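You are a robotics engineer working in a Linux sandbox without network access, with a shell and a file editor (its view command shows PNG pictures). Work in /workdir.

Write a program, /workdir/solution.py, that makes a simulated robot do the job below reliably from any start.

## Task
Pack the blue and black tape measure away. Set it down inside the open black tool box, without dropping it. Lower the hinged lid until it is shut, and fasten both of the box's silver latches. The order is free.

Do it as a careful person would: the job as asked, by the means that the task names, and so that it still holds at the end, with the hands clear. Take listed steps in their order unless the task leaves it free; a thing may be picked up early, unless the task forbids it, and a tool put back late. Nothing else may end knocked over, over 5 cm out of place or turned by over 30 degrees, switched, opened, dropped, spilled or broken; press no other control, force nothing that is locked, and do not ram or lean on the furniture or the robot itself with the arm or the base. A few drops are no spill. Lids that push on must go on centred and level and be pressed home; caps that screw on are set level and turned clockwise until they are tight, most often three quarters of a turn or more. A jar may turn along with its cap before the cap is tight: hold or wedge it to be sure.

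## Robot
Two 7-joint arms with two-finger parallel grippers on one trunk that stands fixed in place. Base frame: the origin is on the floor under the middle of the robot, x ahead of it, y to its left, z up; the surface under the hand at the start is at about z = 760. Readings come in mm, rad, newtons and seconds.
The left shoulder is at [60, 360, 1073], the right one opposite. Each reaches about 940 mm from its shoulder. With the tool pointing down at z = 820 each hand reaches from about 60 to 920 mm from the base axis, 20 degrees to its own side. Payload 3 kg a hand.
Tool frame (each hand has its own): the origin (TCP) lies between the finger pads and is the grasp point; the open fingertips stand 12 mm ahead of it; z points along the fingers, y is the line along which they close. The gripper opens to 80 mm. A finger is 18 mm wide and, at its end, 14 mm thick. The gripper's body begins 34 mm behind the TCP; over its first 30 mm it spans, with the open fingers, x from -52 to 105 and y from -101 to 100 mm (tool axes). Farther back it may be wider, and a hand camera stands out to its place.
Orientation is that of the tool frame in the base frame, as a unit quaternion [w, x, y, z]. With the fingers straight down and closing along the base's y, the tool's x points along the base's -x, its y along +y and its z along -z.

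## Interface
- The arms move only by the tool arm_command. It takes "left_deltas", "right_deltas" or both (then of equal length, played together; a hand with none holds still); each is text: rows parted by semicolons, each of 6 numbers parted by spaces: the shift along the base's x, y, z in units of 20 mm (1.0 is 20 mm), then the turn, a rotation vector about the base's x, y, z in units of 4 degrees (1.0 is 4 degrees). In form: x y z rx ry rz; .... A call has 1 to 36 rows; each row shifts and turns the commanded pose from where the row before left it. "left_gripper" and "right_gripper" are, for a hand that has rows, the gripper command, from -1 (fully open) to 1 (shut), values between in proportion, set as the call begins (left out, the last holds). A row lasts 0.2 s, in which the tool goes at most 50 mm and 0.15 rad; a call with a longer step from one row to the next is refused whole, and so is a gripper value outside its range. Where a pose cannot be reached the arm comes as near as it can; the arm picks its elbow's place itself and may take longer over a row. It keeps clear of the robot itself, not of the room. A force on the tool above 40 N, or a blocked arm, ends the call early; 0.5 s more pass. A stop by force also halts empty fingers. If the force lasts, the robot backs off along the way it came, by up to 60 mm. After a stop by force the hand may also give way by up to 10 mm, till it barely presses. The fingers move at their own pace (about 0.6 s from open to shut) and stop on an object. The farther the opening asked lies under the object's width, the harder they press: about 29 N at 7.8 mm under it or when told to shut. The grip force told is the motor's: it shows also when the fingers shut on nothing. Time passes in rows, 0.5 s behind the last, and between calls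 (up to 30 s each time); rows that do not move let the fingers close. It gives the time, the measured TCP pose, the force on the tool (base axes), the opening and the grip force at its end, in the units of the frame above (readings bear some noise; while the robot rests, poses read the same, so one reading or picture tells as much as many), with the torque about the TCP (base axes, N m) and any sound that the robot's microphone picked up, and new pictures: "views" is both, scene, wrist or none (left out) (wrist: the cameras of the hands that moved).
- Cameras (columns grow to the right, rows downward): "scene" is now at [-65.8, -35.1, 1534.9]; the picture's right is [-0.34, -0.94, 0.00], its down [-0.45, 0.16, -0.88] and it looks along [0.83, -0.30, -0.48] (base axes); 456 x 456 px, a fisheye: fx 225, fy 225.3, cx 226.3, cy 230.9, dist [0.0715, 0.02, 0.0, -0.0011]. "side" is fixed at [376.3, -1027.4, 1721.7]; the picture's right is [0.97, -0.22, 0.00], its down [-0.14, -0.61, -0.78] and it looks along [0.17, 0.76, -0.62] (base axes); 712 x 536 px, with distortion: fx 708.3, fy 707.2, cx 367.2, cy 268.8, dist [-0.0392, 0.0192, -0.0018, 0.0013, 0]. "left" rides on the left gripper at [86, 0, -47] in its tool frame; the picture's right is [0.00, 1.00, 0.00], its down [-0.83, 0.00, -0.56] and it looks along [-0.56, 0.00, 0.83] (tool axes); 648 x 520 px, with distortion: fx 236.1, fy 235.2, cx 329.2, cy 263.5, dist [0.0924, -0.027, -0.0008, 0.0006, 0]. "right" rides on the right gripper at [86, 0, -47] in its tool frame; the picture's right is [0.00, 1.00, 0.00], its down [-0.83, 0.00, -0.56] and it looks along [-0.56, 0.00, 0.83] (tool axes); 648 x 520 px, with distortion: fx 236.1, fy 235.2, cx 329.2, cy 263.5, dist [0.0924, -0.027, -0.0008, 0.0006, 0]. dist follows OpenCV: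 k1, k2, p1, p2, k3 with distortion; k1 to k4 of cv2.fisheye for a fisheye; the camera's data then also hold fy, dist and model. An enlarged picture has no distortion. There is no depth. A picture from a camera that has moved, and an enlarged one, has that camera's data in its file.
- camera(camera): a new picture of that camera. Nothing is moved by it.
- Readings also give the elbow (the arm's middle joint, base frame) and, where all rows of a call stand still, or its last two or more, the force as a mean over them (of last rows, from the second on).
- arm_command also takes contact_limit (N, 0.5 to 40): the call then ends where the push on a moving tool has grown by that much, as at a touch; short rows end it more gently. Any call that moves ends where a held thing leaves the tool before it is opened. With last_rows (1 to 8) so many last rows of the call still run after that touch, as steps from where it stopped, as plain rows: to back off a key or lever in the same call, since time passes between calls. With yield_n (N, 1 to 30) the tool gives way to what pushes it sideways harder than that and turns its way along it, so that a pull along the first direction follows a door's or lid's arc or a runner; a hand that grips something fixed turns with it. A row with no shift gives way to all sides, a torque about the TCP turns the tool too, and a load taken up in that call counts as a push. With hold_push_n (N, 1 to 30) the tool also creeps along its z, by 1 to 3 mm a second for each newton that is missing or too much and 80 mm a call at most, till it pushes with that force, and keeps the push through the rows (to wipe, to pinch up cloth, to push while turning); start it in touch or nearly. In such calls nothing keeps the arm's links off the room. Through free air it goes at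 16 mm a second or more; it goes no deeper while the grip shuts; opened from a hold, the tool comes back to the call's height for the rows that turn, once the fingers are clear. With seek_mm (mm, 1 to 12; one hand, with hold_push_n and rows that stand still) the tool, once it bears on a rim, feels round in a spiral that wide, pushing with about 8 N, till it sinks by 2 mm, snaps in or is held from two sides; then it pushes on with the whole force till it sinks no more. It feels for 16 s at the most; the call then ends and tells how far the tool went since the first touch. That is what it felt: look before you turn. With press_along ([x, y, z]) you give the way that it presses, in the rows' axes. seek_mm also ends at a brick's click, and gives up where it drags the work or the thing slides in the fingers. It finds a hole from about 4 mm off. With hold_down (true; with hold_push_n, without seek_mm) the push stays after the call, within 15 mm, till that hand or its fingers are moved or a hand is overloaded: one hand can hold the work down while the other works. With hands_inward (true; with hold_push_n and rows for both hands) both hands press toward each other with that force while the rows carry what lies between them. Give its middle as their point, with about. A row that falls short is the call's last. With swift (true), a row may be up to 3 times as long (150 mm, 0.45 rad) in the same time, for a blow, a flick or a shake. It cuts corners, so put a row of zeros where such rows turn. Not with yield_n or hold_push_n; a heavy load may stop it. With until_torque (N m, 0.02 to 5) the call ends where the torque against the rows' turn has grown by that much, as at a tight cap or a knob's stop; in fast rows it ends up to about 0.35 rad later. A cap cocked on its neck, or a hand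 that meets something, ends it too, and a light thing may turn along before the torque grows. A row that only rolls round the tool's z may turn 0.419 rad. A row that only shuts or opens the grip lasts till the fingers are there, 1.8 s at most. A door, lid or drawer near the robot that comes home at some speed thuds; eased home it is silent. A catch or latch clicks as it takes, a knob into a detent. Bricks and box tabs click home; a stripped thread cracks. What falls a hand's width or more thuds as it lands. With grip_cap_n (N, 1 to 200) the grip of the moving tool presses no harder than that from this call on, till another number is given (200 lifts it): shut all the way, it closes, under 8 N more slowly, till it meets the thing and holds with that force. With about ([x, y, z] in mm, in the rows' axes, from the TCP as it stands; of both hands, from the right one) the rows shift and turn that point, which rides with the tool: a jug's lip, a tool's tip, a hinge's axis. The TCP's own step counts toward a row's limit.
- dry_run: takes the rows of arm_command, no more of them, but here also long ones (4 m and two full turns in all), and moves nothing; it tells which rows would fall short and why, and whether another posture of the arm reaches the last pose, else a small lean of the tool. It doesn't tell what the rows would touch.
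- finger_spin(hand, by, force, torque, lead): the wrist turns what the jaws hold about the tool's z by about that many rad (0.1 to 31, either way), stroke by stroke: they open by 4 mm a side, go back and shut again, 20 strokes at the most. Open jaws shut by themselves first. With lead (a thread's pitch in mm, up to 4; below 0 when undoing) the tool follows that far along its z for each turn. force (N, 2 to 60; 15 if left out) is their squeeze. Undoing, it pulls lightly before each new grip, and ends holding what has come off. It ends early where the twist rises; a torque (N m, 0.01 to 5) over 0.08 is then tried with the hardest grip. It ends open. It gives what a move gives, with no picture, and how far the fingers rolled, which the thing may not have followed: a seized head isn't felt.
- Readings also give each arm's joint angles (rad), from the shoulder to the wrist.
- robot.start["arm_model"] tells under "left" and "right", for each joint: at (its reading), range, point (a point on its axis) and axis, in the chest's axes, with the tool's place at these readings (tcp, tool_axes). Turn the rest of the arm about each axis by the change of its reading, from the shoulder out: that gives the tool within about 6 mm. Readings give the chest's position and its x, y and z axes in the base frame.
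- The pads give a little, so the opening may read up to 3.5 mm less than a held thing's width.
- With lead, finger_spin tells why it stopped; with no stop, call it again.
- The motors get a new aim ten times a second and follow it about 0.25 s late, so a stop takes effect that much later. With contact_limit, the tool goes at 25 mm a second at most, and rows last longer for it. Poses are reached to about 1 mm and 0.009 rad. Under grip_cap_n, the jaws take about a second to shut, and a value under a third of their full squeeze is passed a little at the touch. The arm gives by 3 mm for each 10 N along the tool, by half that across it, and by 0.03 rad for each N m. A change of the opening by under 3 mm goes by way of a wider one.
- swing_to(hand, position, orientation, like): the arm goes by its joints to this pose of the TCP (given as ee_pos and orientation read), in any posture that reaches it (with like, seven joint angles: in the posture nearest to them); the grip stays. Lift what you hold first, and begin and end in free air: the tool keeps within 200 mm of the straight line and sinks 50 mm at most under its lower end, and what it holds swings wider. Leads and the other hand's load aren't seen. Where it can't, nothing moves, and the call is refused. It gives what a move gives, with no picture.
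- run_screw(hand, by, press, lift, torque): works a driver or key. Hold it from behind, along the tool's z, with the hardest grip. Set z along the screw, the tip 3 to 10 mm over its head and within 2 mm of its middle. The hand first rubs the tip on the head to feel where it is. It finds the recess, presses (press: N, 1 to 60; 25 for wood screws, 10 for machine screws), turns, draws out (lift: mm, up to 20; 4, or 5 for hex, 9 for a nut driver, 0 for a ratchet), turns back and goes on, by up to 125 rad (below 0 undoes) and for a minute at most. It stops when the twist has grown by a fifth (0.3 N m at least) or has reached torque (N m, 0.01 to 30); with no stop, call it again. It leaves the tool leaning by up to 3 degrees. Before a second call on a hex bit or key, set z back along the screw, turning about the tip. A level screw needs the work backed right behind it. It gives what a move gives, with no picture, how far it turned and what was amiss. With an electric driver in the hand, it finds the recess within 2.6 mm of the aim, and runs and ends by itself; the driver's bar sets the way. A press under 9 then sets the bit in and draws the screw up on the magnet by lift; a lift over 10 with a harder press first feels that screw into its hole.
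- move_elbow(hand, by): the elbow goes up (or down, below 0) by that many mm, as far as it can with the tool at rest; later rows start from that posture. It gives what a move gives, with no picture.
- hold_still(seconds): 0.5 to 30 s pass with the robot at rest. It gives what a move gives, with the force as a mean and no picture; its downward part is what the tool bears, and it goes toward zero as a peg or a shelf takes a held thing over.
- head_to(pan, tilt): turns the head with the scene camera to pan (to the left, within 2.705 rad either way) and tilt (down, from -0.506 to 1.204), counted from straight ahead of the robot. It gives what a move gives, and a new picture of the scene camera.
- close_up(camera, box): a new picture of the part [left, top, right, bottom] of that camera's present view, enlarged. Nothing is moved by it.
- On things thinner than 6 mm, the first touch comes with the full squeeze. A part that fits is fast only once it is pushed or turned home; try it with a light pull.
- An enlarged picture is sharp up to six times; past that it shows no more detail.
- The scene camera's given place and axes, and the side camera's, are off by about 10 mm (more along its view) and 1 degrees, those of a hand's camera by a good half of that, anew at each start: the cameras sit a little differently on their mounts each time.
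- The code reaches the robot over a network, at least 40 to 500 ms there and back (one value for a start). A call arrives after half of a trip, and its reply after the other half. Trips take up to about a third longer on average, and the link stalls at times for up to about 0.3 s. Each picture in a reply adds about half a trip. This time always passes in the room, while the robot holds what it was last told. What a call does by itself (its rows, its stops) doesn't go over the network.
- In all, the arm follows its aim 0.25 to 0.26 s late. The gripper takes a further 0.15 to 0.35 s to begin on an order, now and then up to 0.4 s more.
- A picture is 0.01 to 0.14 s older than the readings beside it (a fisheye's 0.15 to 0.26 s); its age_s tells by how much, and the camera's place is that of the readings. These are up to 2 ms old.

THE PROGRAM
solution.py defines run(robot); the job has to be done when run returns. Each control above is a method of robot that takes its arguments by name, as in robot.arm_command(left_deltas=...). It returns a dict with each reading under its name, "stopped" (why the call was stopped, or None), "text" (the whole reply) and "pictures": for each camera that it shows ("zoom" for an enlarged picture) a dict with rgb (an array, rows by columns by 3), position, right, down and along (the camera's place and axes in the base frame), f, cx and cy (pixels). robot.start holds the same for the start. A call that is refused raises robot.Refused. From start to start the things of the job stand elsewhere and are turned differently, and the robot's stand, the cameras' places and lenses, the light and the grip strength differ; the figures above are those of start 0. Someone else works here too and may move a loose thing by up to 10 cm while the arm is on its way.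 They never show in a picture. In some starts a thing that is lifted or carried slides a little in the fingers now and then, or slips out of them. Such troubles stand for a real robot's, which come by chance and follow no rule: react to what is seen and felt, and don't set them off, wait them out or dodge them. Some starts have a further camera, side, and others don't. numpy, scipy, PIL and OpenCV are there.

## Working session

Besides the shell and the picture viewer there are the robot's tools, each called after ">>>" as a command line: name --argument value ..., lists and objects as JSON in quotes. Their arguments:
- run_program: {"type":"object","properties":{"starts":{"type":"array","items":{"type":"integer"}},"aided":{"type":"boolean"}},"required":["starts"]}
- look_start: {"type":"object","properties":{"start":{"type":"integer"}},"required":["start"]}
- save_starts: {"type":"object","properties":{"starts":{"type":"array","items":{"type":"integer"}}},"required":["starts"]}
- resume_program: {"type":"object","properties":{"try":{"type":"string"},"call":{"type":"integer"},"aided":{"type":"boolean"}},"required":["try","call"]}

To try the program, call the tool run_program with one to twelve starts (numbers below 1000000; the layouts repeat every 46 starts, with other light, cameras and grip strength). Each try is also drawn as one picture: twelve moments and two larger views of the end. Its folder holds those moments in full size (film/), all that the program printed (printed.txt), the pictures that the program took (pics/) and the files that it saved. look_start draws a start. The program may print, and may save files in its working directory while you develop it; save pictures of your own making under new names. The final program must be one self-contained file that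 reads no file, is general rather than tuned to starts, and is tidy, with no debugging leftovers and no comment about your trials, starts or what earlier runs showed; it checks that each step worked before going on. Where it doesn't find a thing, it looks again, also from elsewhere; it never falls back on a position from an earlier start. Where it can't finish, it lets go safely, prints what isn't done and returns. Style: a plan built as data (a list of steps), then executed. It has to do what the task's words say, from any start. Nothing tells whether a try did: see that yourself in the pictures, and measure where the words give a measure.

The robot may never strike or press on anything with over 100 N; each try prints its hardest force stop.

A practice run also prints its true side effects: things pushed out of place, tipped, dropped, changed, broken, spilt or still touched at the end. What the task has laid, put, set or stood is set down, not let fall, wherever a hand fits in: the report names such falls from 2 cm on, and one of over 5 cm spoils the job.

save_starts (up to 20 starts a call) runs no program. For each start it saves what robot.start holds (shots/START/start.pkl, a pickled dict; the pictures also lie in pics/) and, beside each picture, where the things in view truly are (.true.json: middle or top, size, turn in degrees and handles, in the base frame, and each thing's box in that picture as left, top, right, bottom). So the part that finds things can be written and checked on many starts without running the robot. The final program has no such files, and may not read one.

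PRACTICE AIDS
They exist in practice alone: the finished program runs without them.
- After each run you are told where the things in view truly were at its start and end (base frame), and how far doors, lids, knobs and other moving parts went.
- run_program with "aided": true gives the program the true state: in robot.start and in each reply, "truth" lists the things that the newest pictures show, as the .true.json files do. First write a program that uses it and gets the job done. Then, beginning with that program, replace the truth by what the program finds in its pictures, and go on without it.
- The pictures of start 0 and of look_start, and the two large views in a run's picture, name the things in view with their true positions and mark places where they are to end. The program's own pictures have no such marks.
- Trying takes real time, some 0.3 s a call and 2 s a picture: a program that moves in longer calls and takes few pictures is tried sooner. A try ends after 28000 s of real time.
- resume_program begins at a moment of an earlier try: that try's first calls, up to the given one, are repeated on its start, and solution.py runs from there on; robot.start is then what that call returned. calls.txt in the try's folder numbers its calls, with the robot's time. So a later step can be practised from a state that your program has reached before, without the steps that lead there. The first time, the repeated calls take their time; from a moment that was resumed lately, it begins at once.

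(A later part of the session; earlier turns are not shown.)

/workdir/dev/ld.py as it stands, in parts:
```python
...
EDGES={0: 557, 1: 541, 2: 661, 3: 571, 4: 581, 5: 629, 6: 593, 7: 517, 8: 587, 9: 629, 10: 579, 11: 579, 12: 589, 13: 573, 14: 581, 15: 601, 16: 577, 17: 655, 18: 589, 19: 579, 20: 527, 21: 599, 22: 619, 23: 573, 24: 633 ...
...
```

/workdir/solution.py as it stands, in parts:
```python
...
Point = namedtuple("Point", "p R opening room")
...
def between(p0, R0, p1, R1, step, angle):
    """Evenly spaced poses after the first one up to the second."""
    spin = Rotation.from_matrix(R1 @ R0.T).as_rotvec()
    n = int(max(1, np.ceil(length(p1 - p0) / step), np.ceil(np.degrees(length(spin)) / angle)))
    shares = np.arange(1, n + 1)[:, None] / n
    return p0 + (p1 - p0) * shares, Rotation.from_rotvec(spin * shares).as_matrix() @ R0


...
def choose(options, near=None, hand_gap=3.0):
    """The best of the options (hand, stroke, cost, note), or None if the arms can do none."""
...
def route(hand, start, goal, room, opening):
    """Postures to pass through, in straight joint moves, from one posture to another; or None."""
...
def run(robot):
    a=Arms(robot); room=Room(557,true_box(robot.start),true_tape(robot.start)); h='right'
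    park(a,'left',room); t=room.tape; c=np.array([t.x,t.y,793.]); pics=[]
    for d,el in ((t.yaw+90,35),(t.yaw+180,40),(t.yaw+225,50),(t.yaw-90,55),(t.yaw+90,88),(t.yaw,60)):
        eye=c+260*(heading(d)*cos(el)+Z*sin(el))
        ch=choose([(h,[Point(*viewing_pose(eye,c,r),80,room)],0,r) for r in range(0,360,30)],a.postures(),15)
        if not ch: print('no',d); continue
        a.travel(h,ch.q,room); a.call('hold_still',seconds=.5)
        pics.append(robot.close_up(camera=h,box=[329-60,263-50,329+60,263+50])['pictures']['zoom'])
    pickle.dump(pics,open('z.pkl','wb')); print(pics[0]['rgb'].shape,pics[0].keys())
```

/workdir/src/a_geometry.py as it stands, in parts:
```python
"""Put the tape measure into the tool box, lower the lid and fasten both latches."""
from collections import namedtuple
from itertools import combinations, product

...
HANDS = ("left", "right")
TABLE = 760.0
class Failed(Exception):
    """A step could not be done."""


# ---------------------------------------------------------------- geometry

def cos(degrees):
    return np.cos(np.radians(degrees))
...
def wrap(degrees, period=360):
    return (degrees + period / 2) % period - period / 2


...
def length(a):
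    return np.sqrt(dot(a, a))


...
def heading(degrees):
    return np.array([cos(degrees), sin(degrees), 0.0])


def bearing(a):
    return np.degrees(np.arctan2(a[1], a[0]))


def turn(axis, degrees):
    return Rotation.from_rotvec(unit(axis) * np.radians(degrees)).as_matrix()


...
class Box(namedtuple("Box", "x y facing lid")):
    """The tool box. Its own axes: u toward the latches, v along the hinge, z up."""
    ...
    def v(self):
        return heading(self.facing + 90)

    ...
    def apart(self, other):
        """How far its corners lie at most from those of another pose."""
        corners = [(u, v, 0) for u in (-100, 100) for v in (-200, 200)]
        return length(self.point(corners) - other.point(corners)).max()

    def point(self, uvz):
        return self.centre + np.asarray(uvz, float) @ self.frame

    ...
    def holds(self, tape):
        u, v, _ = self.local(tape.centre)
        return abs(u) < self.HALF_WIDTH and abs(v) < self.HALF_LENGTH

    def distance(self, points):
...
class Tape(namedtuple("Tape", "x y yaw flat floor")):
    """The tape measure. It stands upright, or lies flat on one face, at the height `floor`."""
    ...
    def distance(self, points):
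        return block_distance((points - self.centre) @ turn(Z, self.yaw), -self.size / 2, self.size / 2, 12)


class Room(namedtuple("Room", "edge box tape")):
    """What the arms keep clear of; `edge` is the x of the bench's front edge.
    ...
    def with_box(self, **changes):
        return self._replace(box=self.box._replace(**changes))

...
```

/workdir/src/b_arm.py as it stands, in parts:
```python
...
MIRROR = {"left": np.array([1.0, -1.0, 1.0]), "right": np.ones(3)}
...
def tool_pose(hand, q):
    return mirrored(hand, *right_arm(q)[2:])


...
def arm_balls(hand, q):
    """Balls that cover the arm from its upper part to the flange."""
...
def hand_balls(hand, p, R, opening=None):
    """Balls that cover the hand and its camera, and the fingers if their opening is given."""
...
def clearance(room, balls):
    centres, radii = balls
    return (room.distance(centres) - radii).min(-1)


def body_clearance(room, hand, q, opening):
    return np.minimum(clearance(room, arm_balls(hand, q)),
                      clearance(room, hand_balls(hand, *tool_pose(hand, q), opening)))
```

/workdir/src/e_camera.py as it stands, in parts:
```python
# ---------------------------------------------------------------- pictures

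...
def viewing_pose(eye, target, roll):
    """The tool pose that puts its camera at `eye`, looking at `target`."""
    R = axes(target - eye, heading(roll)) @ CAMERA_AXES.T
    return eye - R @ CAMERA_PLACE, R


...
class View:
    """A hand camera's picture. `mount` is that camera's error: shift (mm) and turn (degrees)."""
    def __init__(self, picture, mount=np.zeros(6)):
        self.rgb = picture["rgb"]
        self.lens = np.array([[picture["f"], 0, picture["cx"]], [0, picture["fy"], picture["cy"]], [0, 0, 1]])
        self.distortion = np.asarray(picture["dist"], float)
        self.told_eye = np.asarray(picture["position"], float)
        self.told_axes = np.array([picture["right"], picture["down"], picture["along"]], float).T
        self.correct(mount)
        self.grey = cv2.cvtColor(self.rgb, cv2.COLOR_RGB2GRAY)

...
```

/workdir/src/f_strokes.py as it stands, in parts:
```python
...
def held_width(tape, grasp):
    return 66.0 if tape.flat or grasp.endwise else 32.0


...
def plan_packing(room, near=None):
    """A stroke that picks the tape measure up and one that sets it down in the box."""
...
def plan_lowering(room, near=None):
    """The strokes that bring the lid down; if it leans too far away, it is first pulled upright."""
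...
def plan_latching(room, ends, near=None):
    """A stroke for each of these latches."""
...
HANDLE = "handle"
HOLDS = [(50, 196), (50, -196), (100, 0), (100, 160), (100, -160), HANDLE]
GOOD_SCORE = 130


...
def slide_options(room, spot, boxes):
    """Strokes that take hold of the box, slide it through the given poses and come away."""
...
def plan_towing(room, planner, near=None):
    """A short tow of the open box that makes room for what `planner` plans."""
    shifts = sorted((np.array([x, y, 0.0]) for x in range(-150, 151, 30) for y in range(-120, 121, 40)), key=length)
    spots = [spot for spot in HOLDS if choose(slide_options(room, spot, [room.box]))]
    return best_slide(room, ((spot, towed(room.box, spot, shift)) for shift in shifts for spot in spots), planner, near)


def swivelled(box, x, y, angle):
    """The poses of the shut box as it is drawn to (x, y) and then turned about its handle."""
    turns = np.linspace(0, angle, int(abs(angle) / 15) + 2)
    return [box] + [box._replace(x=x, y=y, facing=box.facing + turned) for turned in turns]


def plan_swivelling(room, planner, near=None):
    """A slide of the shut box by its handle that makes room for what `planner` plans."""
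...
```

```bash
cd /workdir; python3 - <<'E'
s=open('src/f_strokes.py').read()
s=s.replace("HOLDS = [(50, 196), (50, -196), (100, 0), (100, 160), (100, -160), HANDLE]","WALL_SPOTS = [(50, 196), (50, -196), (100, 0), (100, 160), (100, -160)]").replace("in HOLDS","in WALL_SPOTS")
s=s.replace('''    turns = np.linspace(0, angle, int(abs(angle) / 15) + 2)
''','''    turns = [*np.linspace(0, angle + np.clip(2 * angle, -HANDLE_PLAY, HANDLE_PLAY), int(abs(angle) / 15) + 2), angle]
''').replace("GOOD_SCORE = 130\n","HANDLE_PLAY = 10.0  # degrees by which the handle twists between the fingers before the box follows\nGOOD_SCORE = 130\n")
open('src/f_strokes.py','w').write(s)
s=open('src/b_arm.py').read()
s=s[:s.index('def body_clearance')]+'''def body_clearance(room, hand, q, opening):
    """For postures q: the gap between the room and the arm with its hand and what that holds."""
    p, R = tool_pose(hand, q)
    gap = np.minimum(clearance(room, arm_balls(hand, q)), clearance(room, hand_balls(hand, p, R, opening)))
    return np.minimum(gap, room.distance(p + 10 * R[:, :, 2]) - 50) if 10 < opening < 69 else gap


'''
open('src/b_arm.py','w').write(s)
s=open('src/a_geometry.py').read()
s=s.replace('''    """A step could not be done."""
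''','''    """A step could not be done."""


class Refusal(Failed):
    """The robot refused a call and did not move."""
''')
open('src/a_geometry.py','w').write(s)
s=open('src/e_camera.py').read()
s=s.replace('''[0, picture["fy"], picture["cy"]], [0, 0, 1]])
        self.distortion = np.asarray(picture["dist"], float)''','''[0, picture.get("fy", picture["f"]), picture["cy"]]])
        self.distortion = np.asarray(picture.get("dist", np.zeros(5)), float)''')
open('src/e_camera.py','w').write(s)
E
cat > src/d_robot.py <<'E'
# ---------------------------------------------------------------- moving the arms

class Arms:
    """The robot's controls, with the latest readings and each hand's commanded pose."""

    def __init__(self, robot):
        self.robot = robot
        self.reading = robot.start
        self.aim = {hand: self.pose(hand) for hand in HANDS}
        self.clicks = 0

    def ask(self, control, **arguments):
        try:
            return getattr(self.robot, control)(**arguments)
        except self.robot.Refused as refusal:
            raise Refusal(f"{control} was refused: {refusal}") from None

    def call(self, control, **arguments):
        """Gives a command and keeps its readings. Tells whether it ran to its end."""
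        self.reading = self.ask(control, **arguments)
        self.clicks += str(self.reading.get("heard")).count("click")
        return not self.reading["stopped"]

    def pose(self, hand):
        w, x, y, z = self.reading[hand + "_orientation"]
        return np.array(self.reading[hand + "_ee_pos"]), Rotation.from_quat([x, y, z, w]).as_matrix()

    def joints(self, hand):
        return np.array(self.reading[hand + "_joint angles"])

    def postures(self):
        return {hand: self.joints(hand) for hand in HANDS}

    def opening(self, hand):
        return self.reading[hand + "_opening"]

    def move(self, hand, poses, step=25.0, angle=5.0, **options):
        """Moves the tool straight through the poses. Tells whether it went all the way."""
        path = [self.aim[hand]]
        for pose in poses:
            path += zip(*between(*path[-1], pose[0], pose[1], step, angle))
        rows = [np.r_[(b[0] - a[0]) / 20, Rotation.from_matrix(b[1] @ a[1].T).as_rotvec(degrees=True) / 4]
                for a, b in zip(path, path[1:])]
        for first in range(0, len(rows), 36):
            text = ";".join(" ".join(f"{x:.4f}" for x in row) for row in rows[first:first + 36])
            if not self.call("arm_command", **{hand + "_deltas": text}, **options):
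                self.aim[hand] = self.pose(hand)
                return False
        arrived = length(self.pose(hand)[0] - path[-1][0]) < 12
        self.aim[hand] = path[-1] if arrived else self.pose(hand)
        return arrived

    def shift(self, hand, offset, **options):
        p, R = self.aim[hand]
        return self.move(hand, [(p + offset, R)], **options)

    def grip(self, hand, opening):
        """Opens or shuts the fingers and gives the opening that they reach."""
        self.move(hand, [self.aim[hand]], **{hand + "_gripper": 1 - opening / 40})
        return self.opening(hand)

    def swing(self, hand, goal):
        """Takes the arm to a posture in short joint moves."""
        start = self.joints(hand)
        for q in np.linspace(start, goal, int(np.abs(goal - start).max() / 0.7) + 2)[1:]:
            (p,), (R,) = tool_pose(hand, q[None])
            x, y, z, w = Rotation.from_matrix(R).as_quat().tolist()
            if not self.call("swing_to", hand=hand, position=p.tolist(), orientation=[w, x, y, z], like=q.tolist()):
                self.aim[hand] = self.pose(hand)
                raise Failed(f"the {hand} arm was stopped on its way: {self.reading['stopped']}")
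            self.aim[hand] = p, R

    def travel(self, hand, goal, room):
        """Takes the arm to a posture through free air."""
        for seed in range(6):
            corners = route(hand, self.joints(hand), goal, room, self.opening(hand), seed)
            if corners:
                with suppress(Refusal):
                    for corner in corners:
                        self.swing(hand, corner)
                    return
        raise Failed(f"the {hand} arm finds no free way")


E
sed -i 's/^from itertools import combinations, product/from contextlib import suppress\nfrom itertools import combinations, product/' src/a_geometry.py
cat > src/x_job.py <<'E'
# ---------------------------------------------------------------- the job

NEAREST_EDGE = 490.0
REST = np.array([330.0, -540.0, 1330.0])
# Where the right hand's camera surveys the bench from, what it looks at, and its roll.
SURVEY = [((680, -80, 1300), (760, -150, 760), -70), ((560, -580, 1290), (740, -150, 760), 85),
          ((730, -330, 1290), (730, -200, 760), 130)]


def other(hand):
    return HANDS[hand == "left"]


class Job:
    """What is known of the bench, and the robot's actions there."""

    def __init__(self, robot):
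        self.arms = Arms(robot)
        self.room = Room(NEAREST_EDGE, None, None)
        self.mounts = {hand: np.zeros(6) for hand in HANDS}
        self.resting = set()
        self.home = None
        self.open_latches = [1, -1]

    # ------------------------------------------------------------ getting about

    def go(self, choice, opening=None):
        """Takes a hand to the beginning of its stroke."""
        self.resting.discard(choice.hand)
        self.arms.travel(choice.hand, choice.posture, self.room)
        if opening is not None and abs(self.arms.opening(choice.hand) - opening) > 3:
            self.arms.grip(choice.hand, opening)

    def aim_camera(self, hand, eyes, target, rolls):
        options = [(hand, [Point(*viewing_pose(eye, target, roll), 80, self.room)], 5 * rank, None)
                   for rank, eye in enumerate(eyes) for roll in rolls]
        choice = choose(options, self.arms.postures())
        if not choice:
            raise Failed(f"the {hand} hand has no place to look from")
        self.go(choice, 80)

    def rest(self, hand):
        """Takes a hand out of the way, to where it overlooks the bench."""
        if hand not in self.resting:
            eye, target = REST * MIRROR[hand], np.array([720.0, -100.0, TABLE]) * MIRROR[hand]
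            self.aim_camera(hand, [eye], target, [bearing(target - eye) - 15 * MIRROR[hand][1]])
            self.resting.add(hand)

    def begin(self, choice, opening):
        """Clears the way for a stroke and goes to its beginning."""
        self.rest(other(choice.hand))
        self.go(choice, opening)

    def reach(self, hand, points):
        """Feels its way through the points; it comes back if it meets something."""
        start = self.arms.aim[hand]
        if not self.arms.move(hand, points, contact_limit=6):
            self.arms.move(hand, [start])
            raise Failed(f"the {hand} hand met something on its way in")

    # ------------------------------------------------------------ looking

    def picture(self, hand):
        self.arms.call("hold_still", seconds=0.5)
        return self.arms.ask("camera", camera=hand)["pictures"][hand]

    def view(self, hand):
        return View(self.picture(hand), self.mounts[hand])

    def survey(self):
        """Looks over the bench with both hands, and finds its edge, the box and the tape measure."""
        views = []
        for hand in HANDS[::-1]:
            self.rest(other(hand))
            mirror, own = MIRROR[hand], []
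            for eye, target, roll in SURVEY:
                self.aim_camera(hand, [eye * mirror], target * mirror, [roll * mirror[1]])
                own.append(self.view(hand))
            self.rest(hand)
            own += [self.view(hand), View(self.arms.robot.start["pictures"][hand])]
            self.mounts[hand] = find_mount(own)
            views += own
        box = find_box(views, self.room.box)
        self.room = Room(find_edge(views, box), box, None)
        self.room = self.room._replace(tape=find_tape(views, self.room))
        self.home = self.home or box

    def inspect(self):
        """Looks at the box from above with each hand in turn."""
        views, box = [], self.room.box
        for hand in sorted(HANDS, key=lambda hand: hand in self.resting):
            self.rest(other(hand))
            target, height = box.point((20, 0, 850)), 1290 if box.lid > 45 else 1220
            away = heading(-90 * MIRROR[hand][1])
            eyes = [box.point((u, 0, height)) + away * side for side in (230, 130, 330) for u in (130, 60, 0)]
            self.aim_camera(hand, eyes, target, range(0, 360, 30))
            views.append(self.view(hand))
        box = find_box(views, box)
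        self.room = self.room._replace(box=box)
        self.open_latches = [end for end in (1, -1) if not latch_is_fast(views, box, end)]
        return views

    def box_was_moved(self, hand):
        """A last look before the hand touches the box."""
        believed = self.room.box
        box = find_box([self.view(hand), self.view(other(hand))], believed)
        if box.apart(believed) < 12:
            return False
        self.room = self.room._replace(box=box)
        return True

    # ------------------------------------------------------------ the box as a whole

    def drag(self, choice, width):
        """Pinches a part of the box that is about `width` thick, takes it along the stroke and lets go."""
        hand, stroke = choice.hand, choice.stroke
        opening = stroke[0].opening
        self.begin(choice, opening)
        if self.box_was_moved(hand):
            return False
        self.reach(hand, stroke[1:2])
        held = abs(self.arms.grip(hand, 0) - width) < 8 and self.arms.move(hand, stroke[2:-1], step=8, angle=2.5)
        self.arms.grip(hand, opening)
        self.arms.shift(hand, -65 * self.arms.aim[hand][1][:, 2])
        if not held:
            raise Failed("the hand lost its hold on the box")
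        self.room = self.room._replace(box=stroke[-1].room.box)
        return True

    def slide_box(self, choice):
        if not choice:
            raise Failed("no way was found to bring the box within reach")
        self.drag(choice, 22 if choice.note[0] == HANDLE else 4)
        self.inspect()

    # ------------------------------------------------------------ the tape measure

    def pack_tape(self):
        near = self.arms.postures()
        plan = plan_packing(self.room, near)
        if not plan:
            return self.slide_box(plan_towing(self.room, plan_packing, near))
        pick, put = plan
        hand = pick.hand
        self.begin(pick, 80)
        believed = self.room.tape
        tape = find_tape([self.view(hand)], self.room, believed)
        self.room = self.room._replace(tape=tape)
        if length(tape.centre - believed.centre) > 4 or abs(wrap(tape.yaw - believed.yaw, 180)) > 8:
            return
        self.reach(hand, pick.stroke[1:3])
        width = held_width(tape, pick.note)
        if abs(self.arms.grip(hand, 0) - width) > 7:
            self.arms.grip(hand, 80)
            self.arms.move(hand, pick.stroke[1::-1])
            raise Failed("the fingers did not close on the tape measure")
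        self.room = self.room._replace(tape=None)
        self.arms.move(hand, pick.stroke[3:], step=15)
        self.go(put)
        self.box_was_moved(hand)
        self.reach(hand, put.stroke[1:2])
        self.arms.shift(hand, -35 * Z, step=2, contact_limit=3)
        self.arms.grip(hand, put.stroke[2].opening)
        self.arms.move(hand, put.stroke[:1], step=15)
        self.room = self.room._replace(tape=put.note)
        self.room = self.room._replace(tape=find_tape([self.view(hand)] + self.inspect(), self.room, put.note))

    # ------------------------------------------------------------ the lid

    def lower_lid(self):
        near = self.arms.postures()
        plan = plan_lowering(self.room, near)
        if not plan:
            return self.slide_box(plan_towing(self.room, plan_lowering, near))
        if len(plan) == 2:
            self.drag(plan[0], 4)
        else:
            self.carry_lid_down(plan[0])
        self.inspect()

    def carry_lid_down(self, fork):
        hand, stroke = fork.hand, fork.stroke
        outward = self.room.box.v * fork.note
        self.begin(fork, 80)
        if self.box_was_moved(hand):
            return
        self.reach(hand, stroke[1:2])
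        self.arms.move(hand, stroke[2:-1], step=12, angle=3)
        clicks = self.arms.clicks
        self.arms.shift(hand, 6 * outward, step=2)
        lowest = self.arms.aim[hand][0][2] - 17
        for _ in range(8):
            drop = self.arms.aim[hand][0][2] - lowest
            if self.arms.shift(hand, -drop * Z, step=0.6, contact_limit=2) or self.arms.clicks > clicks:
                break
            self.arms.shift(hand, 2.5 * outward + Z, step=1)
        self.arms.shift(hand, 10 * outward + 2 * Z, step=2)
        self.arms.shift(hand, 40 * outward)
        self.room = self.room.with_box(lid=0)

    # ------------------------------------------------------------ the latches

    def fasten_latches(self):
        near, ends = self.arms.postures(), self.open_latches
        plan = plan_latching(self.room, ends, near)
        if not plan:
            return self.slide_box(plan_swivelling(self.room, lambda room: plan_latching(room, ends), near))
        for latch in plan:
            self.begin(latch, 80)
            if self.box_was_moved(latch.hand):
                return
            self.arms.grip(latch.hand, 0)
            self.reach(latch.hand, latch.stroke[1:2])
            self.arms.move(latch.hand, latch.stroke[2:5], contact_limit=10)
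            self.arms.move(latch.hand, latch.stroke[5:6], step=2, contact_limit=6)
            self.arms.move(latch.hand, latch.stroke[6:])
        self.inspect()

    def put_box_back(self):
        box, home = self.room.box, self.home
        boxes = swivelled(box, box.x, box.y, wrap(home.facing - box.facing)) + [home._replace(lid=0)]
        self.slide_box(choose(slide_options(self.room, HANDLE, boxes), self.arms.postures()))


Step = namedtuple("Step", "name act done tries")
PLAN = [
    Step("find the tool box and the tape measure", Job.survey, lambda job: job.room.tape, 3),
    Step("set the tape measure down in the box", Job.pack_tape, lambda job: job.room.box.holds(job.room.tape), 8),
    Step("lower the lid", Job.lower_lid, lambda job: job.room.box.lid < 3, 6),
    Step("fasten both latches", Job.fasten_latches, lambda job: not job.open_latches, 6),
    Step("put the box back in its place", Job.put_box_back, lambda job: job.room.box.apart(job.home) < 30, 3),
]


def run(robot):
    job = Job(robot)
    for step in PLAN:
        for _ in range(step.tries):
            if step.done(job):
                break
            step.act(job)
    for hand in HANDS:
        job.rest(hand)
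E
cat > dev/aid.py <<'E'

# ======== DEV: truth in place of perception, with logging
import pickle,time as _t
np.set_printoptions(precision=1,suppress=True,linewidth=170)
T={}; LOG=[]; JOB=[]
def _note(r):
    for x in r.get('truth') or []: T[x['name']]=x
def tbox(): b=T['tool box']; return Box(b['centre'][0],b['centre'][1],b['yaw']-90,T['tool box lid']['now'])
def ttape():
    b=T['tape measure']; return Tape(b['centre'][0],b['centre'][1],b['yaw'],b['tilt']>45,b['foot_top_z'][0])
def tstate():
    b=tbox(); t=T.get('tape measure',{})
    return f"box {b.x:.0f},{b.y:.0f},{b.facing:.0f} lid {b.lid} L{T['left tool box latch']['now']} R{T['right tool box latch']['now']} tape {t.get('centre')} {t.get('yaw')}/{t.get('tilt')}"
_ask=Arms.ask
def ask(self,c,**k):
    try: r=_ask(self,c,**k)
    except Refusal as e: print('   REFUSED',str(e)[:150]); raise
    _note(r)
    if c=='arm_command' or r.get('stopped') or r.get('heard'):
        h='left' if 'left_deltas' in k or k.get('hand')=='left' else 'right'
        print(f"   {r['time_s']:.0f} {c[:3]} {h[0]} {np.array(r[h+'_ee_pos'])} F{np.array(r[h+'_wrist_force'])} op {r[h+'_opening']} cl={k.get('contact_limit','')} {(r['stopped'] or '')[:90]} {r.get('heard') or ''}")
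    return r
Arms.ask=ask
_vinit=View.__init__
def vinit(self,picture,mount=np.zeros(6)): _vinit(self,picture,mount); self.picture=picture; self.mount=mount
View.__init__=vinit
_corr=View.correct
def corr(self,m): _corr(self,m); self.mount=m
View.correct=corr
def _log(kind,views,*a):
    import inspect as I
    LOG.append(dict(kind=kind,who=I.stack()[2].function,views=[(v.picture,v.mount) for v in views],args=[tuple(x) if isinstance(x,(Box,Tape)) else (x.edge,tuple(x.box),x.tape and tuple(x.tape)) if isinstance(x,Room) else x for x in a],truth=dict(T)))
_fm=find_mount
def find_mount(v):
    m=_fm(v); return m[0] if isinstance(m,tuple) else m
def _scene():
    JOB[0].arms.ask('camera',camera='scene')
if TRUTH:
    def find_box(views,guess=None): _log('box',views,guess); print(' see',tstate()); return tbox()
    def find_edge(views,box): 
        t=tbox(); return min(EDGES,key=lambda e:abs(e[0]-t.x)+abs(e[1]-t.y))[2]-8
    def find_tape(views,room,guess=None): _log('tape',views,room,guess); return ttape()
    def latch_is_fast(views,box,end): return T[('right' if end>0 else 'left')+' tool box latch']['now']<3
for _n in ('pack_tape','lower_lid','fasten_latches','put_box_back','survey','slide_box','carry_lid_down','drag'):
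    def _w(f,n):
        def g(self,*a,**k):
            print('*',n,self.arms.reading['time_s'],*[(c.hand,round(c.score),c.dbg,c.note) for c in a if isinstance(c,Choice)]); return f(self,*a,**k)
        return g
    setattr(Job,_n,_w(getattr(Job,_n),_n))
PLAN=[s._replace(act=getattr(Job,s.act.__name__)) for s in PLAN]
_run=run
def run(robot):
    _note(robot.start); t=_t.process_time()
    try: _run(robot)
    finally:
        print('cpu',round(_t.process_time()-t)); pickle.dump(LOG,open('log.pkl','wb'))
E
cat > dev/mk.py <<'E'
import sys,glob,subprocess
s=''.join(open(f).read() for f in sorted(glob.glob('/workdir/src/[a-y]_*.py')))
mode=sys.argv[1] if len(sys.argv)>1 else 'final'
if mode!='final':
    g={}; exec(open('/workdir/dev/ld.py').read(),g)
    E=[(g['true_room'](i).box.x,g['true_room'](i).box.y,g['EDGES'][i]) for i in range(46)]
    s+=f"\nTRUTH={mode=='truth'}\nEDGES={E}\n"+open('/workdir/dev/aid.py').read()
open('/workdir/solution.py','w').write(s)
E
tail -c 200 src/e_camera.py; printf '\n\n' >> src/e_camera.py; python3 dev/mk.py truth; python3 -c "import solution"
```

```text
 least_squares(lambda m: np.r_[misses(m), m / [30, 30, 30, 3, 3, 3]], mount,
                              loss="cauchy", f_scale=scale).x
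    return mount, int((np.abs(misses(mount)) < 0.6).sum())
```

>>> run_program --starts '[0,28]' --aided true

```text
start 0: the program ran to its end; ended at 485 s after 257 calls; force stops 0; side effects: none; picture: runs/023_start0/film.png
truly, at the start (base frame, mm): tape measure middle [712.0, -370.0, 793.0], turned 82.0 degrees; tool box middle [749.0, 85.0, 821.0], turned -88.0 degrees; tool box lid middle [924.0, 90.0, 978.0], turned to 105.0 degrees (shut 0.0, open 105.0); left tool box latch middle [611.0, 194.0, 855.0], turned to 90.0 degrees (shut 0.0, open 90.0); right tool box latch middle [617.0, -30.0, 855.0], turned to 90.0 degrees (shut 0.0, open 90.0)
truly, at the end (base frame, mm): tape measure middle [781.0, 26.0, 797.0], turned 32.0 degrees; tool box middle [747.0, 89.0, 821.0], turned -88.0 degrees; tool box lid middle [745.0, 89.0, 926.0], turned to -0.0 degrees (shut 0.0, open 105.0); left tool box latch middle [625.0, 197.0, 884.0], turned to 0.0 degrees (shut 0.0, open 90.0); right tool box latch middle [633.0, -27.0, 884.0], turned to 0.0 degrees (shut 0.0, open 90.0)
truly, parts that move: tool box lid turns from 0 (shut) to 105 (open) degrees: 105 at the start, -0 to 105 on the way, -0 at the end; left tool box latch turns from 0 (shut) to 90 (open) degrees: 90 at the start, 0 to 90 on the way, 0 at the end; right tool box latch turns from 0 (shut) to 90 (open) degrees: 90 at the start, 0 to 90 on the way, 0 at the end; degreaser bottle trigger turns from 0 (shut) to 20 (open) degrees: -0 at the start, -0 to -0 on the way, -0 at the end; bend key slides from 0 (shut) to 5 (open) mm: -0 at the start, -0 to -0 on the way, -0 at the end; parts scale tare button slides from 0 (shut) to 2 (open) mm: -0 at the start, -0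 to -0 on the way, -0 at the end; belt run key slides from 0 (shut) to 5 (open) mm: -0 at the start, -0 to -0 on the way, -0 at the end; control switch turns from -45 (shut) to 45 (open) degrees: 45 at the start, 45 to 45 on the way, 45 at the end
ked; the  
   333 arm r [595.2 -56.3 936.1] F[-0.1 -0.1 -2.1] op 79.9 cl=  
   335 arm r [595.2 -57.1 933.9] F[-0.5 -0.5 -0.3] op 79.9 cl=2 stopped in row 6 (right hand): the force on the tool changed by as much as was asked; the  click
   337 arm r [594.3 -66.3 936. ] F[-0.3  0.5  0.8] op 79.9 cl=  
   338 arm r [ 585.1 -104.8  937.2] F[ 0.   0.4 -0.5] op 79.9 cl=  
 see box 702,120,-192 lid -0.0 L90.0 R90.0 tape [720.0, 50.0, 797.0] 18.0/1
* fasten_latches 358.3
 see box 702,120,-192 lid -0.0 L90.0 R90.0 tape [720.0, 50.0, 797.0] 18.0/1
   379 arm l [455.5  60.9 904.9] F[-0.6 -0.6  0. ] op 0.1 cl=  
   382 arm l [480.1  55.5 834.3] F[-0.8  0.5 -1. ] op 0.1 cl=6  
   387 arm l [528.3  46.1 897.7] F[-0.9  0.  -0.4] op 0.1 cl=10  
   391 arm l [552.3  40.6 899.1] F[-0.8 -0.2  0. ] op 0.1 cl=6 stopped in row 14 (left hand): the force on the tool changed by as much as was asked; the  click
   392 arm l [479.7  54.6 965.7] F[ 0.1 -0.9 -0.3] op 0.1 cl=  
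   397 arm l [501.6 280.4 904.4] F[0.5 0.5 0.3] op 79.6 cl=  
 see box 707,119,-191 lid -0.0 L90.0 R0.0 tape [726.0, 49.0, 797.0] 19.0/1
   401 arm l [501.6 280.4 904.4] F[ 0.5  0.  -0.1] op 0.0 cl=  
   405 arm l [525.8 274.9 835.7] F[ 0.1 -0.2 -0.2] op 0.0 cl=6  
   410 arm l [575.7 263.5 898.6] F[ 0.  -0.9 -1.2] op 0.0 cl=10  
   413 arm l [596.3 260.3 900.5] F[-0.1 -0.1 -0.3] op 0.0 cl=6 stopped in row 14 (left hand): the force on the tool changed by as much as was asked; the  click
   414 arm l [526.4 272.5 963.6] F[ 0.8 -0.7 -0.8] op 0.0 cl=  
   428 arm l [ 633.8  316.8 1169.3] F[-0.2 -0.4  0.7] op 79.6 cl=  
 see box 708,118,-191 lid -0.0 L0.0 R0.0 tape [727.0, 49.0, 797.0] 19.0/1
* put_box_back 439.5
* slide_box 439.5 ('left', 155, (24, 60, 0.4), ('handle', Box(x=749.0, y=85.0, facing=-178.0, lid=0)))
* drag 439.5 ('left', 155, (24, 60, 0.4), ('handle', Box(x=749.0, y=85.0, facing=-178.0, lid=0)))
   450 arm l [ 707.5  118.4 1022.8] F[-0.1 -0.4  0.1] op 69.9 cl=  
 see box 708,118,-191 lid -0.0 L0.0 R0.0 tape [727.0, 49.0, 797.0] 19.0/1
   456 arm l [708.3 116.8 957.9] F[ 0.3 -0.2 -0.4] op 69.9 cl=6  
   457 arm l [707.9 116.8 958.1] F[-2.   0.8 -0.3] op 21.9 cl=  
   462 arm l [747.   85.8 957.5] F[-4.6  4.9  1.1] op 21.9 cl=  
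   464 arm l [747.1  85.8 957.5] F[-0.2  1.1  1.1] op 69.9 cl=  
   466 arm l [ 749.9   85.4 1022.7] F[ 0.4  0.5 -0.4] op 69.9 cl=  
   470 arm l [ 678.9  253.1 1167. ] F[0.8 0.  0.3] op 79.9 cl=  
 see box 747,89,-178 lid -0.0 L0.0 R0.0 tape [781.0, 26.0, 797.0] 32.0/1
cpu 84

start 28: the program ran to its end; ended at 633 s after 289 calls; force stops 0; side effects: none; picture: runs/023_start28/film.png
truly, at the start (base frame, mm): tape measure middle [783.0, -402.0, 793.0], turned -15.0 degrees; tool box middle [737.0, 204.0, 821.0], turned 90.0 degrees; tool box lid middle [562.0, 202.0, 978.0], turned to 105.0 degrees (shut 0.0, open 105.0); left tool box latch middle [873.0, 93.0, 855.0], turned to 90.0 degrees (shut 0.0, open 90.0); right tool box latch middle [871.0, 317.0, 855.0], turned to 90.0 degrees (shut 0.0, open 90.0)
truly, at the end (base frame, mm): tape measure middle [695.0, 167.0, 797.0], turned 149.0 degrees; tool box middle [734.0, 197.0, 821.0], turned 88.0 degrees; tool box lid middle [737.0, 197.0, 926.0], turned to -0.0 degrees (shut 0.0, open 105.0); left tool box latch middle [849.0, 81.0, 884.0], turned to 0.0 degrees (shut 0.0, open 90.0); right tool box latch middle [856.0, 305.0, 884.0], turned to 0.0 degrees (shut 0.0, open 90.0)
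truly, parts that move: tool box lid turns from 0 (shut) to 105 (open) degrees: 105 at the start, -0 to 105 on the way, -0 at the end; left tool box latch turns from 0 (shut) to 90 (open) degrees: 90 at the start, 0 to 90 on the way, 0 at the end; right tool box latch turns from 0 (shut) to 90 (open) degrees: 90 at the start, 0 to 90 on the way, 0 at the end; degreaser bottle trigger turns from 0 (shut) to 20 (open) degrees: -0 at the start, -0 to -0 on the way, -0 at the end; gauge slider slides from 0 (shut) to 98 (open) mm: 0 at the start, 0 to 0 on the way, 0 at the end; parts scale tare button slides from 0 (shut) to 2 (open) mm: -0 at the start, -0 to -0 on the way, -0 at the end; bend key slides from 0 (shut) to 5 (open) mm: -0 at the start, -0 to -0 on the way, -0 at the end; control switch turns from -45 (shut) to 45 (open) degrees: 45 at the start, 45 to 45 on the way, 45 at the end
.  -1.2 -0.1] op 22.1 cl=  
   434 arm l [643.1  96.8 958.1] F[ 2.  -3.4  1.4] op 24.9 cl=  
   436 arm l [643.1  97.2 958.6] F[ 0.6 -0.4  0.4] op 69.7 cl=  
   438 arm l [ 642.9   98.8 1022.6] F[ 0.5 -0.9 -0.1] op 69.7 cl=  
   446 arm l [ 641.3  127.3 1150.7] F[-0.6 -0.2 -0.6] op 80.0 cl=  
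 see box 646,97,-81 lid -0.0 L90.0 R90.0 tape [609.0, 131.0, 797.0] 69.0/1
* fasten_latches 465.4
 see box 646,97,-81 lid -0.0 L90.0 R90.0 tape [609.0, 131.0, 797.0] 69.0/1
   482 arm r [ 790.  -113.7  901.8] F[-0.2 -0.5 -0.4] op 0.0 cl=  
   486 arm r [785.7 -87.9 832.1] F[-0.3 -0.3  0.5] op 0.0 cl=6  
   491 arm r [778.4 -39.6 895.5] F[-0.2  0.9 -0.1] op 0.0 cl=10  
   495 arm r [774.9 -16.2 897.1] F[ 0.6  0.2 -0.2] op 0.0 cl=6 stopped in row 14 (right hand): the force on the tool changed by as much as was asked; the click
   497 arm r [783.  -89.2 960.3] F[-0.1  0.2  0.6] op 0.0 cl=  
   506 arm r [ 574.  -147.1  898.1] F[ 0.8  0.1 -1. ] op 80.0 cl=  
 see box 645,101,-80 lid -0.0 L90.0 R0.0 tape [607.0, 133.0, 797.0] 70.0/1
   512 arm r [ 574.  -147.1  898.1] F[ 0.3  0.  -0.2] op 0.0 cl=  
   515 arm r [ 569.8 -122.5  827.4] F[ 0.2 -0.9  0.9] op 0.0 cl=6  
   520 arm r [561.9 -73.5 891.9] F[ 0.2 -0.1  0.4] op 0.0 cl=10  
   524 arm r [559.6 -52.2 893.5] F[0.5 0.5 0.5] op 0.0 cl=6 stopped in row 14 (right hand): the force on the tool changed by as much as was asked; the click
   526 arm r [ 569.8 -121.1  958.6] F[-0.5  0.1 -0.5] op 0.0 cl=  
   532 arm r [ 690.5 -228.1 1130.9] F[-0.4  0.1  0.7] op 80.0 cl=  
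 see box 645,101,-80 lid -0.0 L0.0 R0.0 tape [607.0, 134.0, 797.0] 70.0/1
* put_box_back 548.9
* slide_box 548.9 ('left', 151, (24, 60, 0.4), ('handle', Box(x=737.0, y=204.0, facing=0.0, lid=0)))
* drag 548.9 ('left', 151, (24, 60, 0.4), ('handle', Box(x=737.0, y=204.0, facing=0.0, lid=0)))
   564 arm l [ 645.   101.4 1023.7] F[ 0.4  0.5 -0.3] op 70.1 cl=  
 see box 645,101,-80 lid -0.0 L0.0 R0.0 tape [607.0, 134.0, 797.0] 70.0/1
   571 arm l [645.4 101.5 956.7] F[ 0.6 -0.1  0.2] op 70.1 cl=6  
   573 arm l [645.3 101.6 956.7] F[-0.4  0.3 -0.2] op 22.0 cl=  
   581 arm l [644.9 100.4 957.4] F[-1.6  0.6  0.1] op 29.5 cl=  
   587 arm l [734.4 201.7 958. ] F[-2.6 -4.1  0.3] op 22.4 cl=  
   589 arm l [734.5 202.  957.9] F[0.7 0.2 0. ] op 69.9 cl=  
   590 arm l [ 737.5  204.  1023.4] F[-0.7  0.4 -0.3] op 69.9 cl=  
   599 arm l [ 807.6  375.6 1167.1] F[-0.6 -0.3  0.2] op 80.2 cl=  
 see box 734,197,-2 lid -0.0 L0.0 R0.0 tape [695.0, 167.0, 797.0] 149.0/1
cpu 108
```

```bash
cd /workdir; cut -c1-140 runs/023_start0/printed.txt | head -58; echo; cut -c1-140 runs/023_start28/printed.txt | head -56
```

```text
* survey 0.0
 see box 749,85,-178 lid 105.0 L90.0 R90.0 tape [712.0, -370.0, 793.0] 82.0/1
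* pack_tape 74.9
   94 arm r [ 711.7 -373.5  800.7] F[-0.3 -0.7  0.4] op 79.9 cl=6  
   95 arm r [ 711.7 -373.6  800.6] F[ 0.2  0.5 -0.2] op 32.1 cl=  
   97 arm r [ 710.9 -373.1  911.1] F[ 0.9  0.3 -2. ] op 32.1 cl=  
 see box 749,85,-178 lid 105.0 L90.0 R90.0 tape [783.0, 20.0, 956.0] 32.0/0
   122 arm r [777.6  21.7 835.6] F[-0.4 -0.6 -2.6] op 32.1 cl=6  
   126 arm r [780.   19.9 804.9] F[ 0.3  0.5 -1.8] op 32.1 cl=3 stopped in row 17 (right hand): the force on the tool changed by as much as 
   127 arm r [779.7  19.  805. ] F[-0.2  1.3  1.3] op 56.2 cl=  
   130 arm r [779.3  17.9 965.1] F[ 0.8 -1.2 -0.3] op 56.2 cl=  
   136 arm r [ 677.  -131.4 1213.3] F[0.4 2.  0.2] op 79.8 cl=  
 see box 749,85,-178 lid 105.0 L90.0 R90.0 tape [783.0, 22.0, 797.0] 32.0/1
* lower_lid 147.3
* drag 147.3 ('right', 129, (12, 60, 0.33), None)
   172 arm r [ 850.2 -107.8 1057.5] F[ 0.3 -0.9  0. ] op 49.8 cl=  
 see box 749,85,-178 lid 105.0 L90.0 R90.0 tape [783.0, 22.0, 797.0] 32.0/1
   177 arm r [ 908.9 -104.5 1048.6] F[0.5 0.1 1.1] op 49.8 cl=6  
   178 arm r [ 909.8 -106.3 1048.6] F[ 2.7 -2.3  0.7] op 5.1 cl=  
   181 arm r [ 831.5 -107.2 1055.4] F[5.  1.7 6.5] op 3.9 cl=  
   183 arm r [ 831.6 -106.9 1055.1] F[ 0.6 -0.6  0.3] op 49.6 cl=  
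   185 arm r [ 766.5 -109.2 1063.2] F[-0.1 -0.2  0.8] op 49.6 cl=  
   201 arm r [ 633.3  -70.4 1234.9] F[0.  0.7 0.3] op 79.5 cl=  
 see box 726,100,-185 lid 105.0 L90.0 R90.0 tape [752.0, 33.0, 797.0] 26.0/1
* lower_lid 217.8
* drag 217.8 ('right', 133, (12, 60, 0.39), None)
   244 arm r [ 803.5 -103.7 1057.3] F[0.7 0.2 0.5] op 49.5 cl=  
 see box 726,100,-185 lid 105.0 L90.0 R90.0 tape [752.0, 33.0, 797.0] 26.0/1
   250 arm r [ 862.1 -109.7 1048.6] F[ 0.1 -0.4 -0.5] op 49.5 cl=6  
   251 arm r [ 862.  -109.5 1048.8] F[0.6 0.8 0.2] op 5.2 cl=  
   254 arm r [ 786.4 -101.2 1054.7] F[5.2 2.8 3.5] op 4.0 cl=  
   256 arm r [ 787.2 -101.3 1054.4] F[-0.3  0.  -0.4] op 50.2 cl=  
   258 arm r [ 720.8  -97.  1062.6] F[-0.1  0.2  0.7] op 50.2 cl=  
   273 arm r [ 610.6  -40.1 1232.5] F[ 0.4  1.  -1.1] op 79.9 cl=  
 see box 702,120,-192 lid 105.0 L90.0 R90.0 tape [720.0, 50.0, 797.0] 18.0/1
* lower_lid 289.9
* carry_lid_down 289.9 ('right', 133, (12, 60, 0.38), np.float64(1.0))
 see box 702,120,-192 lid 105.0 L90.0 R90.0 tape [720.0, 50.0, 797.0] 18.0/1
   312 arm r [ 838.7 -103.6 1055.4] F[0.  0.2 0.8] op 79.9 cl=6  
   320 arm r [ 633.3  -58.5 1005. ] F[-2.5  1.9 -2.7] op 79.9 cl=  
   323 arm r [597.1 -44.2 941.8] F[ 0.8 -1.  -3.4] op 79.9 cl=  
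   324 arm r [596.8 -49.1 941.7] F[-0.8  0.6 -3.1] op 79.9 cl=  
   326 arm r [596.3 -49.8 938.8] F[ 0.3 -0.2 -2. ] op 79.9 cl=2 stopped in row 6 (right hand): the force on the tool changed by as much as w
   327 arm r [596.  -51.4 939.3] F[-0.4  0.7 -3. ] op 79.9 cl=  
   329 arm r [596.  -52.2 938.7] F[-1.  0.  0.] op 79.9 cl=2 stopped in row 5 (right hand): the force on the tool changed by as much as was 
   330 arm r [595.6 -55.3 939. ] F[-1.5  0.  -3.2] op 79.9 cl=  
   332 arm r [595.7 -55.  934.9] F[-0.6 -1.3 -2.6] op 79.9 cl=2 stopped in row 8 (right hand): the force on the tool changed by as much as w
   333 arm r [595.2 -56.3 936.1] F[-0.1 -0.1 -2.1] op 79.9 cl=  
   335 arm r [595.2 -57.1 933.9] F[-0.5 -0.5 -0.3] op 79.9 cl=2 stopped in row 6 (right hand): the force on the tool changed by as much as w
   337 arm r [594.3 -66.3 936. ] F[-0.3  0.5  0.8] op 79.9 cl=  
   338 arm r [ 585.1 -104.8  937.2] F[ 0.   0.4 -0.5] op 79.9 cl=  
 see box 702,120,-192 lid -0.0 L90.0 R90.0 tape [720.0, 50.0, 797.0] 18.0/1
* fasten_latches 358.3
 see box 702,120,-192 lid -0.0 L90.0 R90.0 tape [720.0, 50.0, 797.0] 18.0/1
   379 arm l [455.5  60.9 904.9] F[-0.6 -0.6  0. ] op 0.1 cl=  
   382 arm l [480.1  55.5 834.3] F[-0.8  0.5 -1. ] op 0.1 cl=6  
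   387 arm l [528.3  46.1 897.7] F[-0.9  0.  -0.4] op 0.1 cl=10  
   391 arm l [552.3  40.6 899.1] F[-0.8 -0.2  0. ] op 0.1 cl=6 stopped in row 14 (left hand): the force on the tool changed by as much as wa

* survey 0.0
 see box 737,204,0 lid 105.0 L90.0 R90.0 tape [783.0, -402.0, 793.0] -15.0/1
* pack_tape 83.7
* slide_box 83.7 ('left', 137, (19, 29, 0.4), ((50, 196), Box(x=np.float64(685.2216475866359), y=np.float64(105.19391606691414), facing=np.f
* drag 83.7 ('left', 137, (19, 29, 0.4), ((50, 196), Box(x=np.float64(685.2216475866359), y=np.float64(105.19391606691414), facing=np.float6
   121 arm l [787.2 399.6 933.6] F[-0.7  0.5  0.8] op 70.2 cl=  
 see box 737,204,0 lid 105.0 L90.0 R90.0 tape [783.0, -402.0, 793.0] -15.0/1
   129 arm l [787.7 399.9 869. ] F[ 0.5  0.4 -0.4] op 70.2 cl=6  
   130 arm l [787.8 400.5 868.3] F[0.2 1.8 0.5] op 4.6 cl=  
   135 arm l [787.9 280.6 868.1] F[0.1 1.9 1.4] op 4.6 cl=  
   137 arm l [787.3 279.6 868.4] F[-0.1  0.  -0.3] op 69.7 cl=  
   138 arm l [787.1 281.2 933.2] F[ 0.3 -0.5 -0.2] op 69.7 cl=  
   148 arm l [ 753.8  247.3 1229.3] F[ 0.1 -0.3 -0.2] op 79.8 cl=  
 see box 689,102,-14 lid 105.0 L90.0 R90.0 tape [783.0, -402.0, 793.0] -15.0/1
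* pack_tape 163.1
   186 arm r [ 779.6 -401.   800.7] F[-0.7 -0.3  0.4] op 79.9 cl=6  
   187 arm r [ 779.5 -401.5  800.7] F[-0.2  0.1 -0.6] op 32.4 cl=  
   190 arm r [ 779.3 -402.2  910.5] F[ 1.  -0.1 -2.8] op 32.4 cl=  
 see box 689,102,-14 lid 105.0 L90.0 R90.0 tape [643.0, 82.0, 955.0] 136.0/1
   212 arm r [645.5  80.4 831.9] F[ 0.3  0.  -2.5] op 32.2 cl=6  
   216 arm r [645.6  79.  804.9] F[-0.4  0.1 -2. ] op 32.2 cl=3 stopped in row 17 (right hand): the force on the tool changed by as much as 
   218 arm r [645.6  79.  805.2] F[ 0.8  0.2 -0.4] op 55.9 cl=  
   220 arm r [646.   80.4 962.2] F[ 0.6 -0.1 -0.1] op 55.9 cl=  
   228 arm r [ 758.1 -101.4 1234.6] F[-0.2 -0.7 -0.1] op 79.9 cl=  
 see box 689,102,-14 lid 105.0 L90.0 R90.0 tape [643.0, 82.0, 797.0] 136.0/1
* lower_lid 248.3
* carry_lid_down 248.3 ('right', 123, (12, 60, 0.39), np.float64(-1.0))
 see box 689,102,-14 lid 105.0 L90.0 R90.0 tape [643.0, 82.0, 797.0] 136.0/1
   281 arm r [ 479.7  -43.9 1011.7] F[-0.2  0.5  0.9] op 79.9 cl=6  
   289 arm r [639.  -80.3 984. ] F[ 2.2 -0.2 -1.2] op 80.0 cl=  
   292 arm r [671.5 -81.9 936.7] F[-1.7 -2.5  1.5] op 79.9 cl=  
   294 arm r [670.  -84.2 937.1] F[ 1.5  5.3 -1.6] op 79.8 cl=  
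   296 arm r [670.  -84.4 937.2] F[ 1.   4.1 -0.1] op 79.8 cl=2 stopped in row 4 (right hand): the force on the tool changed by as much as w
   297 arm r [669.7 -85.4 937.5] F[ 1.7  6.1 -1.4] op 79.4 cl=  
   299 arm r [669.6 -86.5 937.4] F[0.5 2.3 0. ] op 79.8 cl=2 stopped in row 4 (right hand): the force on the tool changed by as much as was 
   300 arm r [668.6 -89.2 937.6] F[1.3 5.9 0.1] op 79.6 cl=  
   302 arm r [668.8 -89.2 937.6] F[0.  3.  1.5] op 79.5 cl=2 stopped in row 2 (right hand): the force on the tool changed by as much as was 
   303 arm r [668.  -90.4 938. ] F[ 2.   5.7 -0.6] op 79.6 cl=  
   305 arm r [667.9 -91.5 938.1] F[-0.1  3.8 -0.6] op 79.6 cl=2 stopped in row 4 (right hand): the force on the tool changed by as much as w
   306 arm r [668.1 -96.6 939. ] F[ 0.9  2.4 -2.2] op 79.9 cl=  
   308 arm r [668.1 -97.2 937.5] F[ 0.4 -0.6 -4.5] op 79.9 cl=2 stopped in row 5 (right hand): the force on the tool changed by as much as w
   310 arm r [667.3 -98.3 938.6] F[ 0.7 -0.2 -4.1] op 79.9 cl=  
   312 arm r [667.7 -99.3 934.8] F[-0.5  0.2 -4. ] op 79.9 cl=2 stopped in row 5 (right hand): the force on the tool changed by as much as w
   313 arm r [ 667.3 -101.4  936.9] F[ 0.  -0.2  0.5] op 79.8 cl=  click
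   318 arm r [ 666.9 -101.8  924.8] F[ 0.3 -0.5 -0.5] op 79.9 cl=2 stopped in row 22 (right hand): the force on the tool changed by as much 
   320 arm r [ 663.6 -110.8  927.2] F[ 0.3 -0.1 -0.6] op 79.8 cl=  
   322 arm r [ 654.4 -150.   928.5] F[0.  0.2 0.4] op 79.8 cl=  
 see box 687,96,-15 lid -0.0 L90.0 R90.0 tape [641.0, 76.0, 797.0] 136.0/1
* fasten_latches 346.2
* slide_box 346.2 ('left', 157, (24, 60, 0.4), ('handle', Box(x=643, y=96.0, facing=-75.0, lid=-0.0)))
* drag 346.2 ('left', 157, (24, 60, 0.4), ('handle', Box(x=643, y=96.0, facing=-75.0, lid=-0.0)))
   354 arm l [ 687.1   96.  1023.2] F[0.1 0.2 0.1] op 69.8 cl=  
 see box 687,96,-15 lid -0.0 L90.0 R90.0 tape [641.0, 76.0, 797.0] 136.0/1
   362 arm l [687.9  96.1 957.6] F[-0.6 -1.3  0.4] op 69.8 cl=6  
   364 arm l [687.6  96.2 957.2] F[-2.3  0.1  0.4] op 22.0 cl=  
   373 arm l [642.7  95.9 957.6] F[-0.3 -0.6  0.5] op 31.3 cl=  
```

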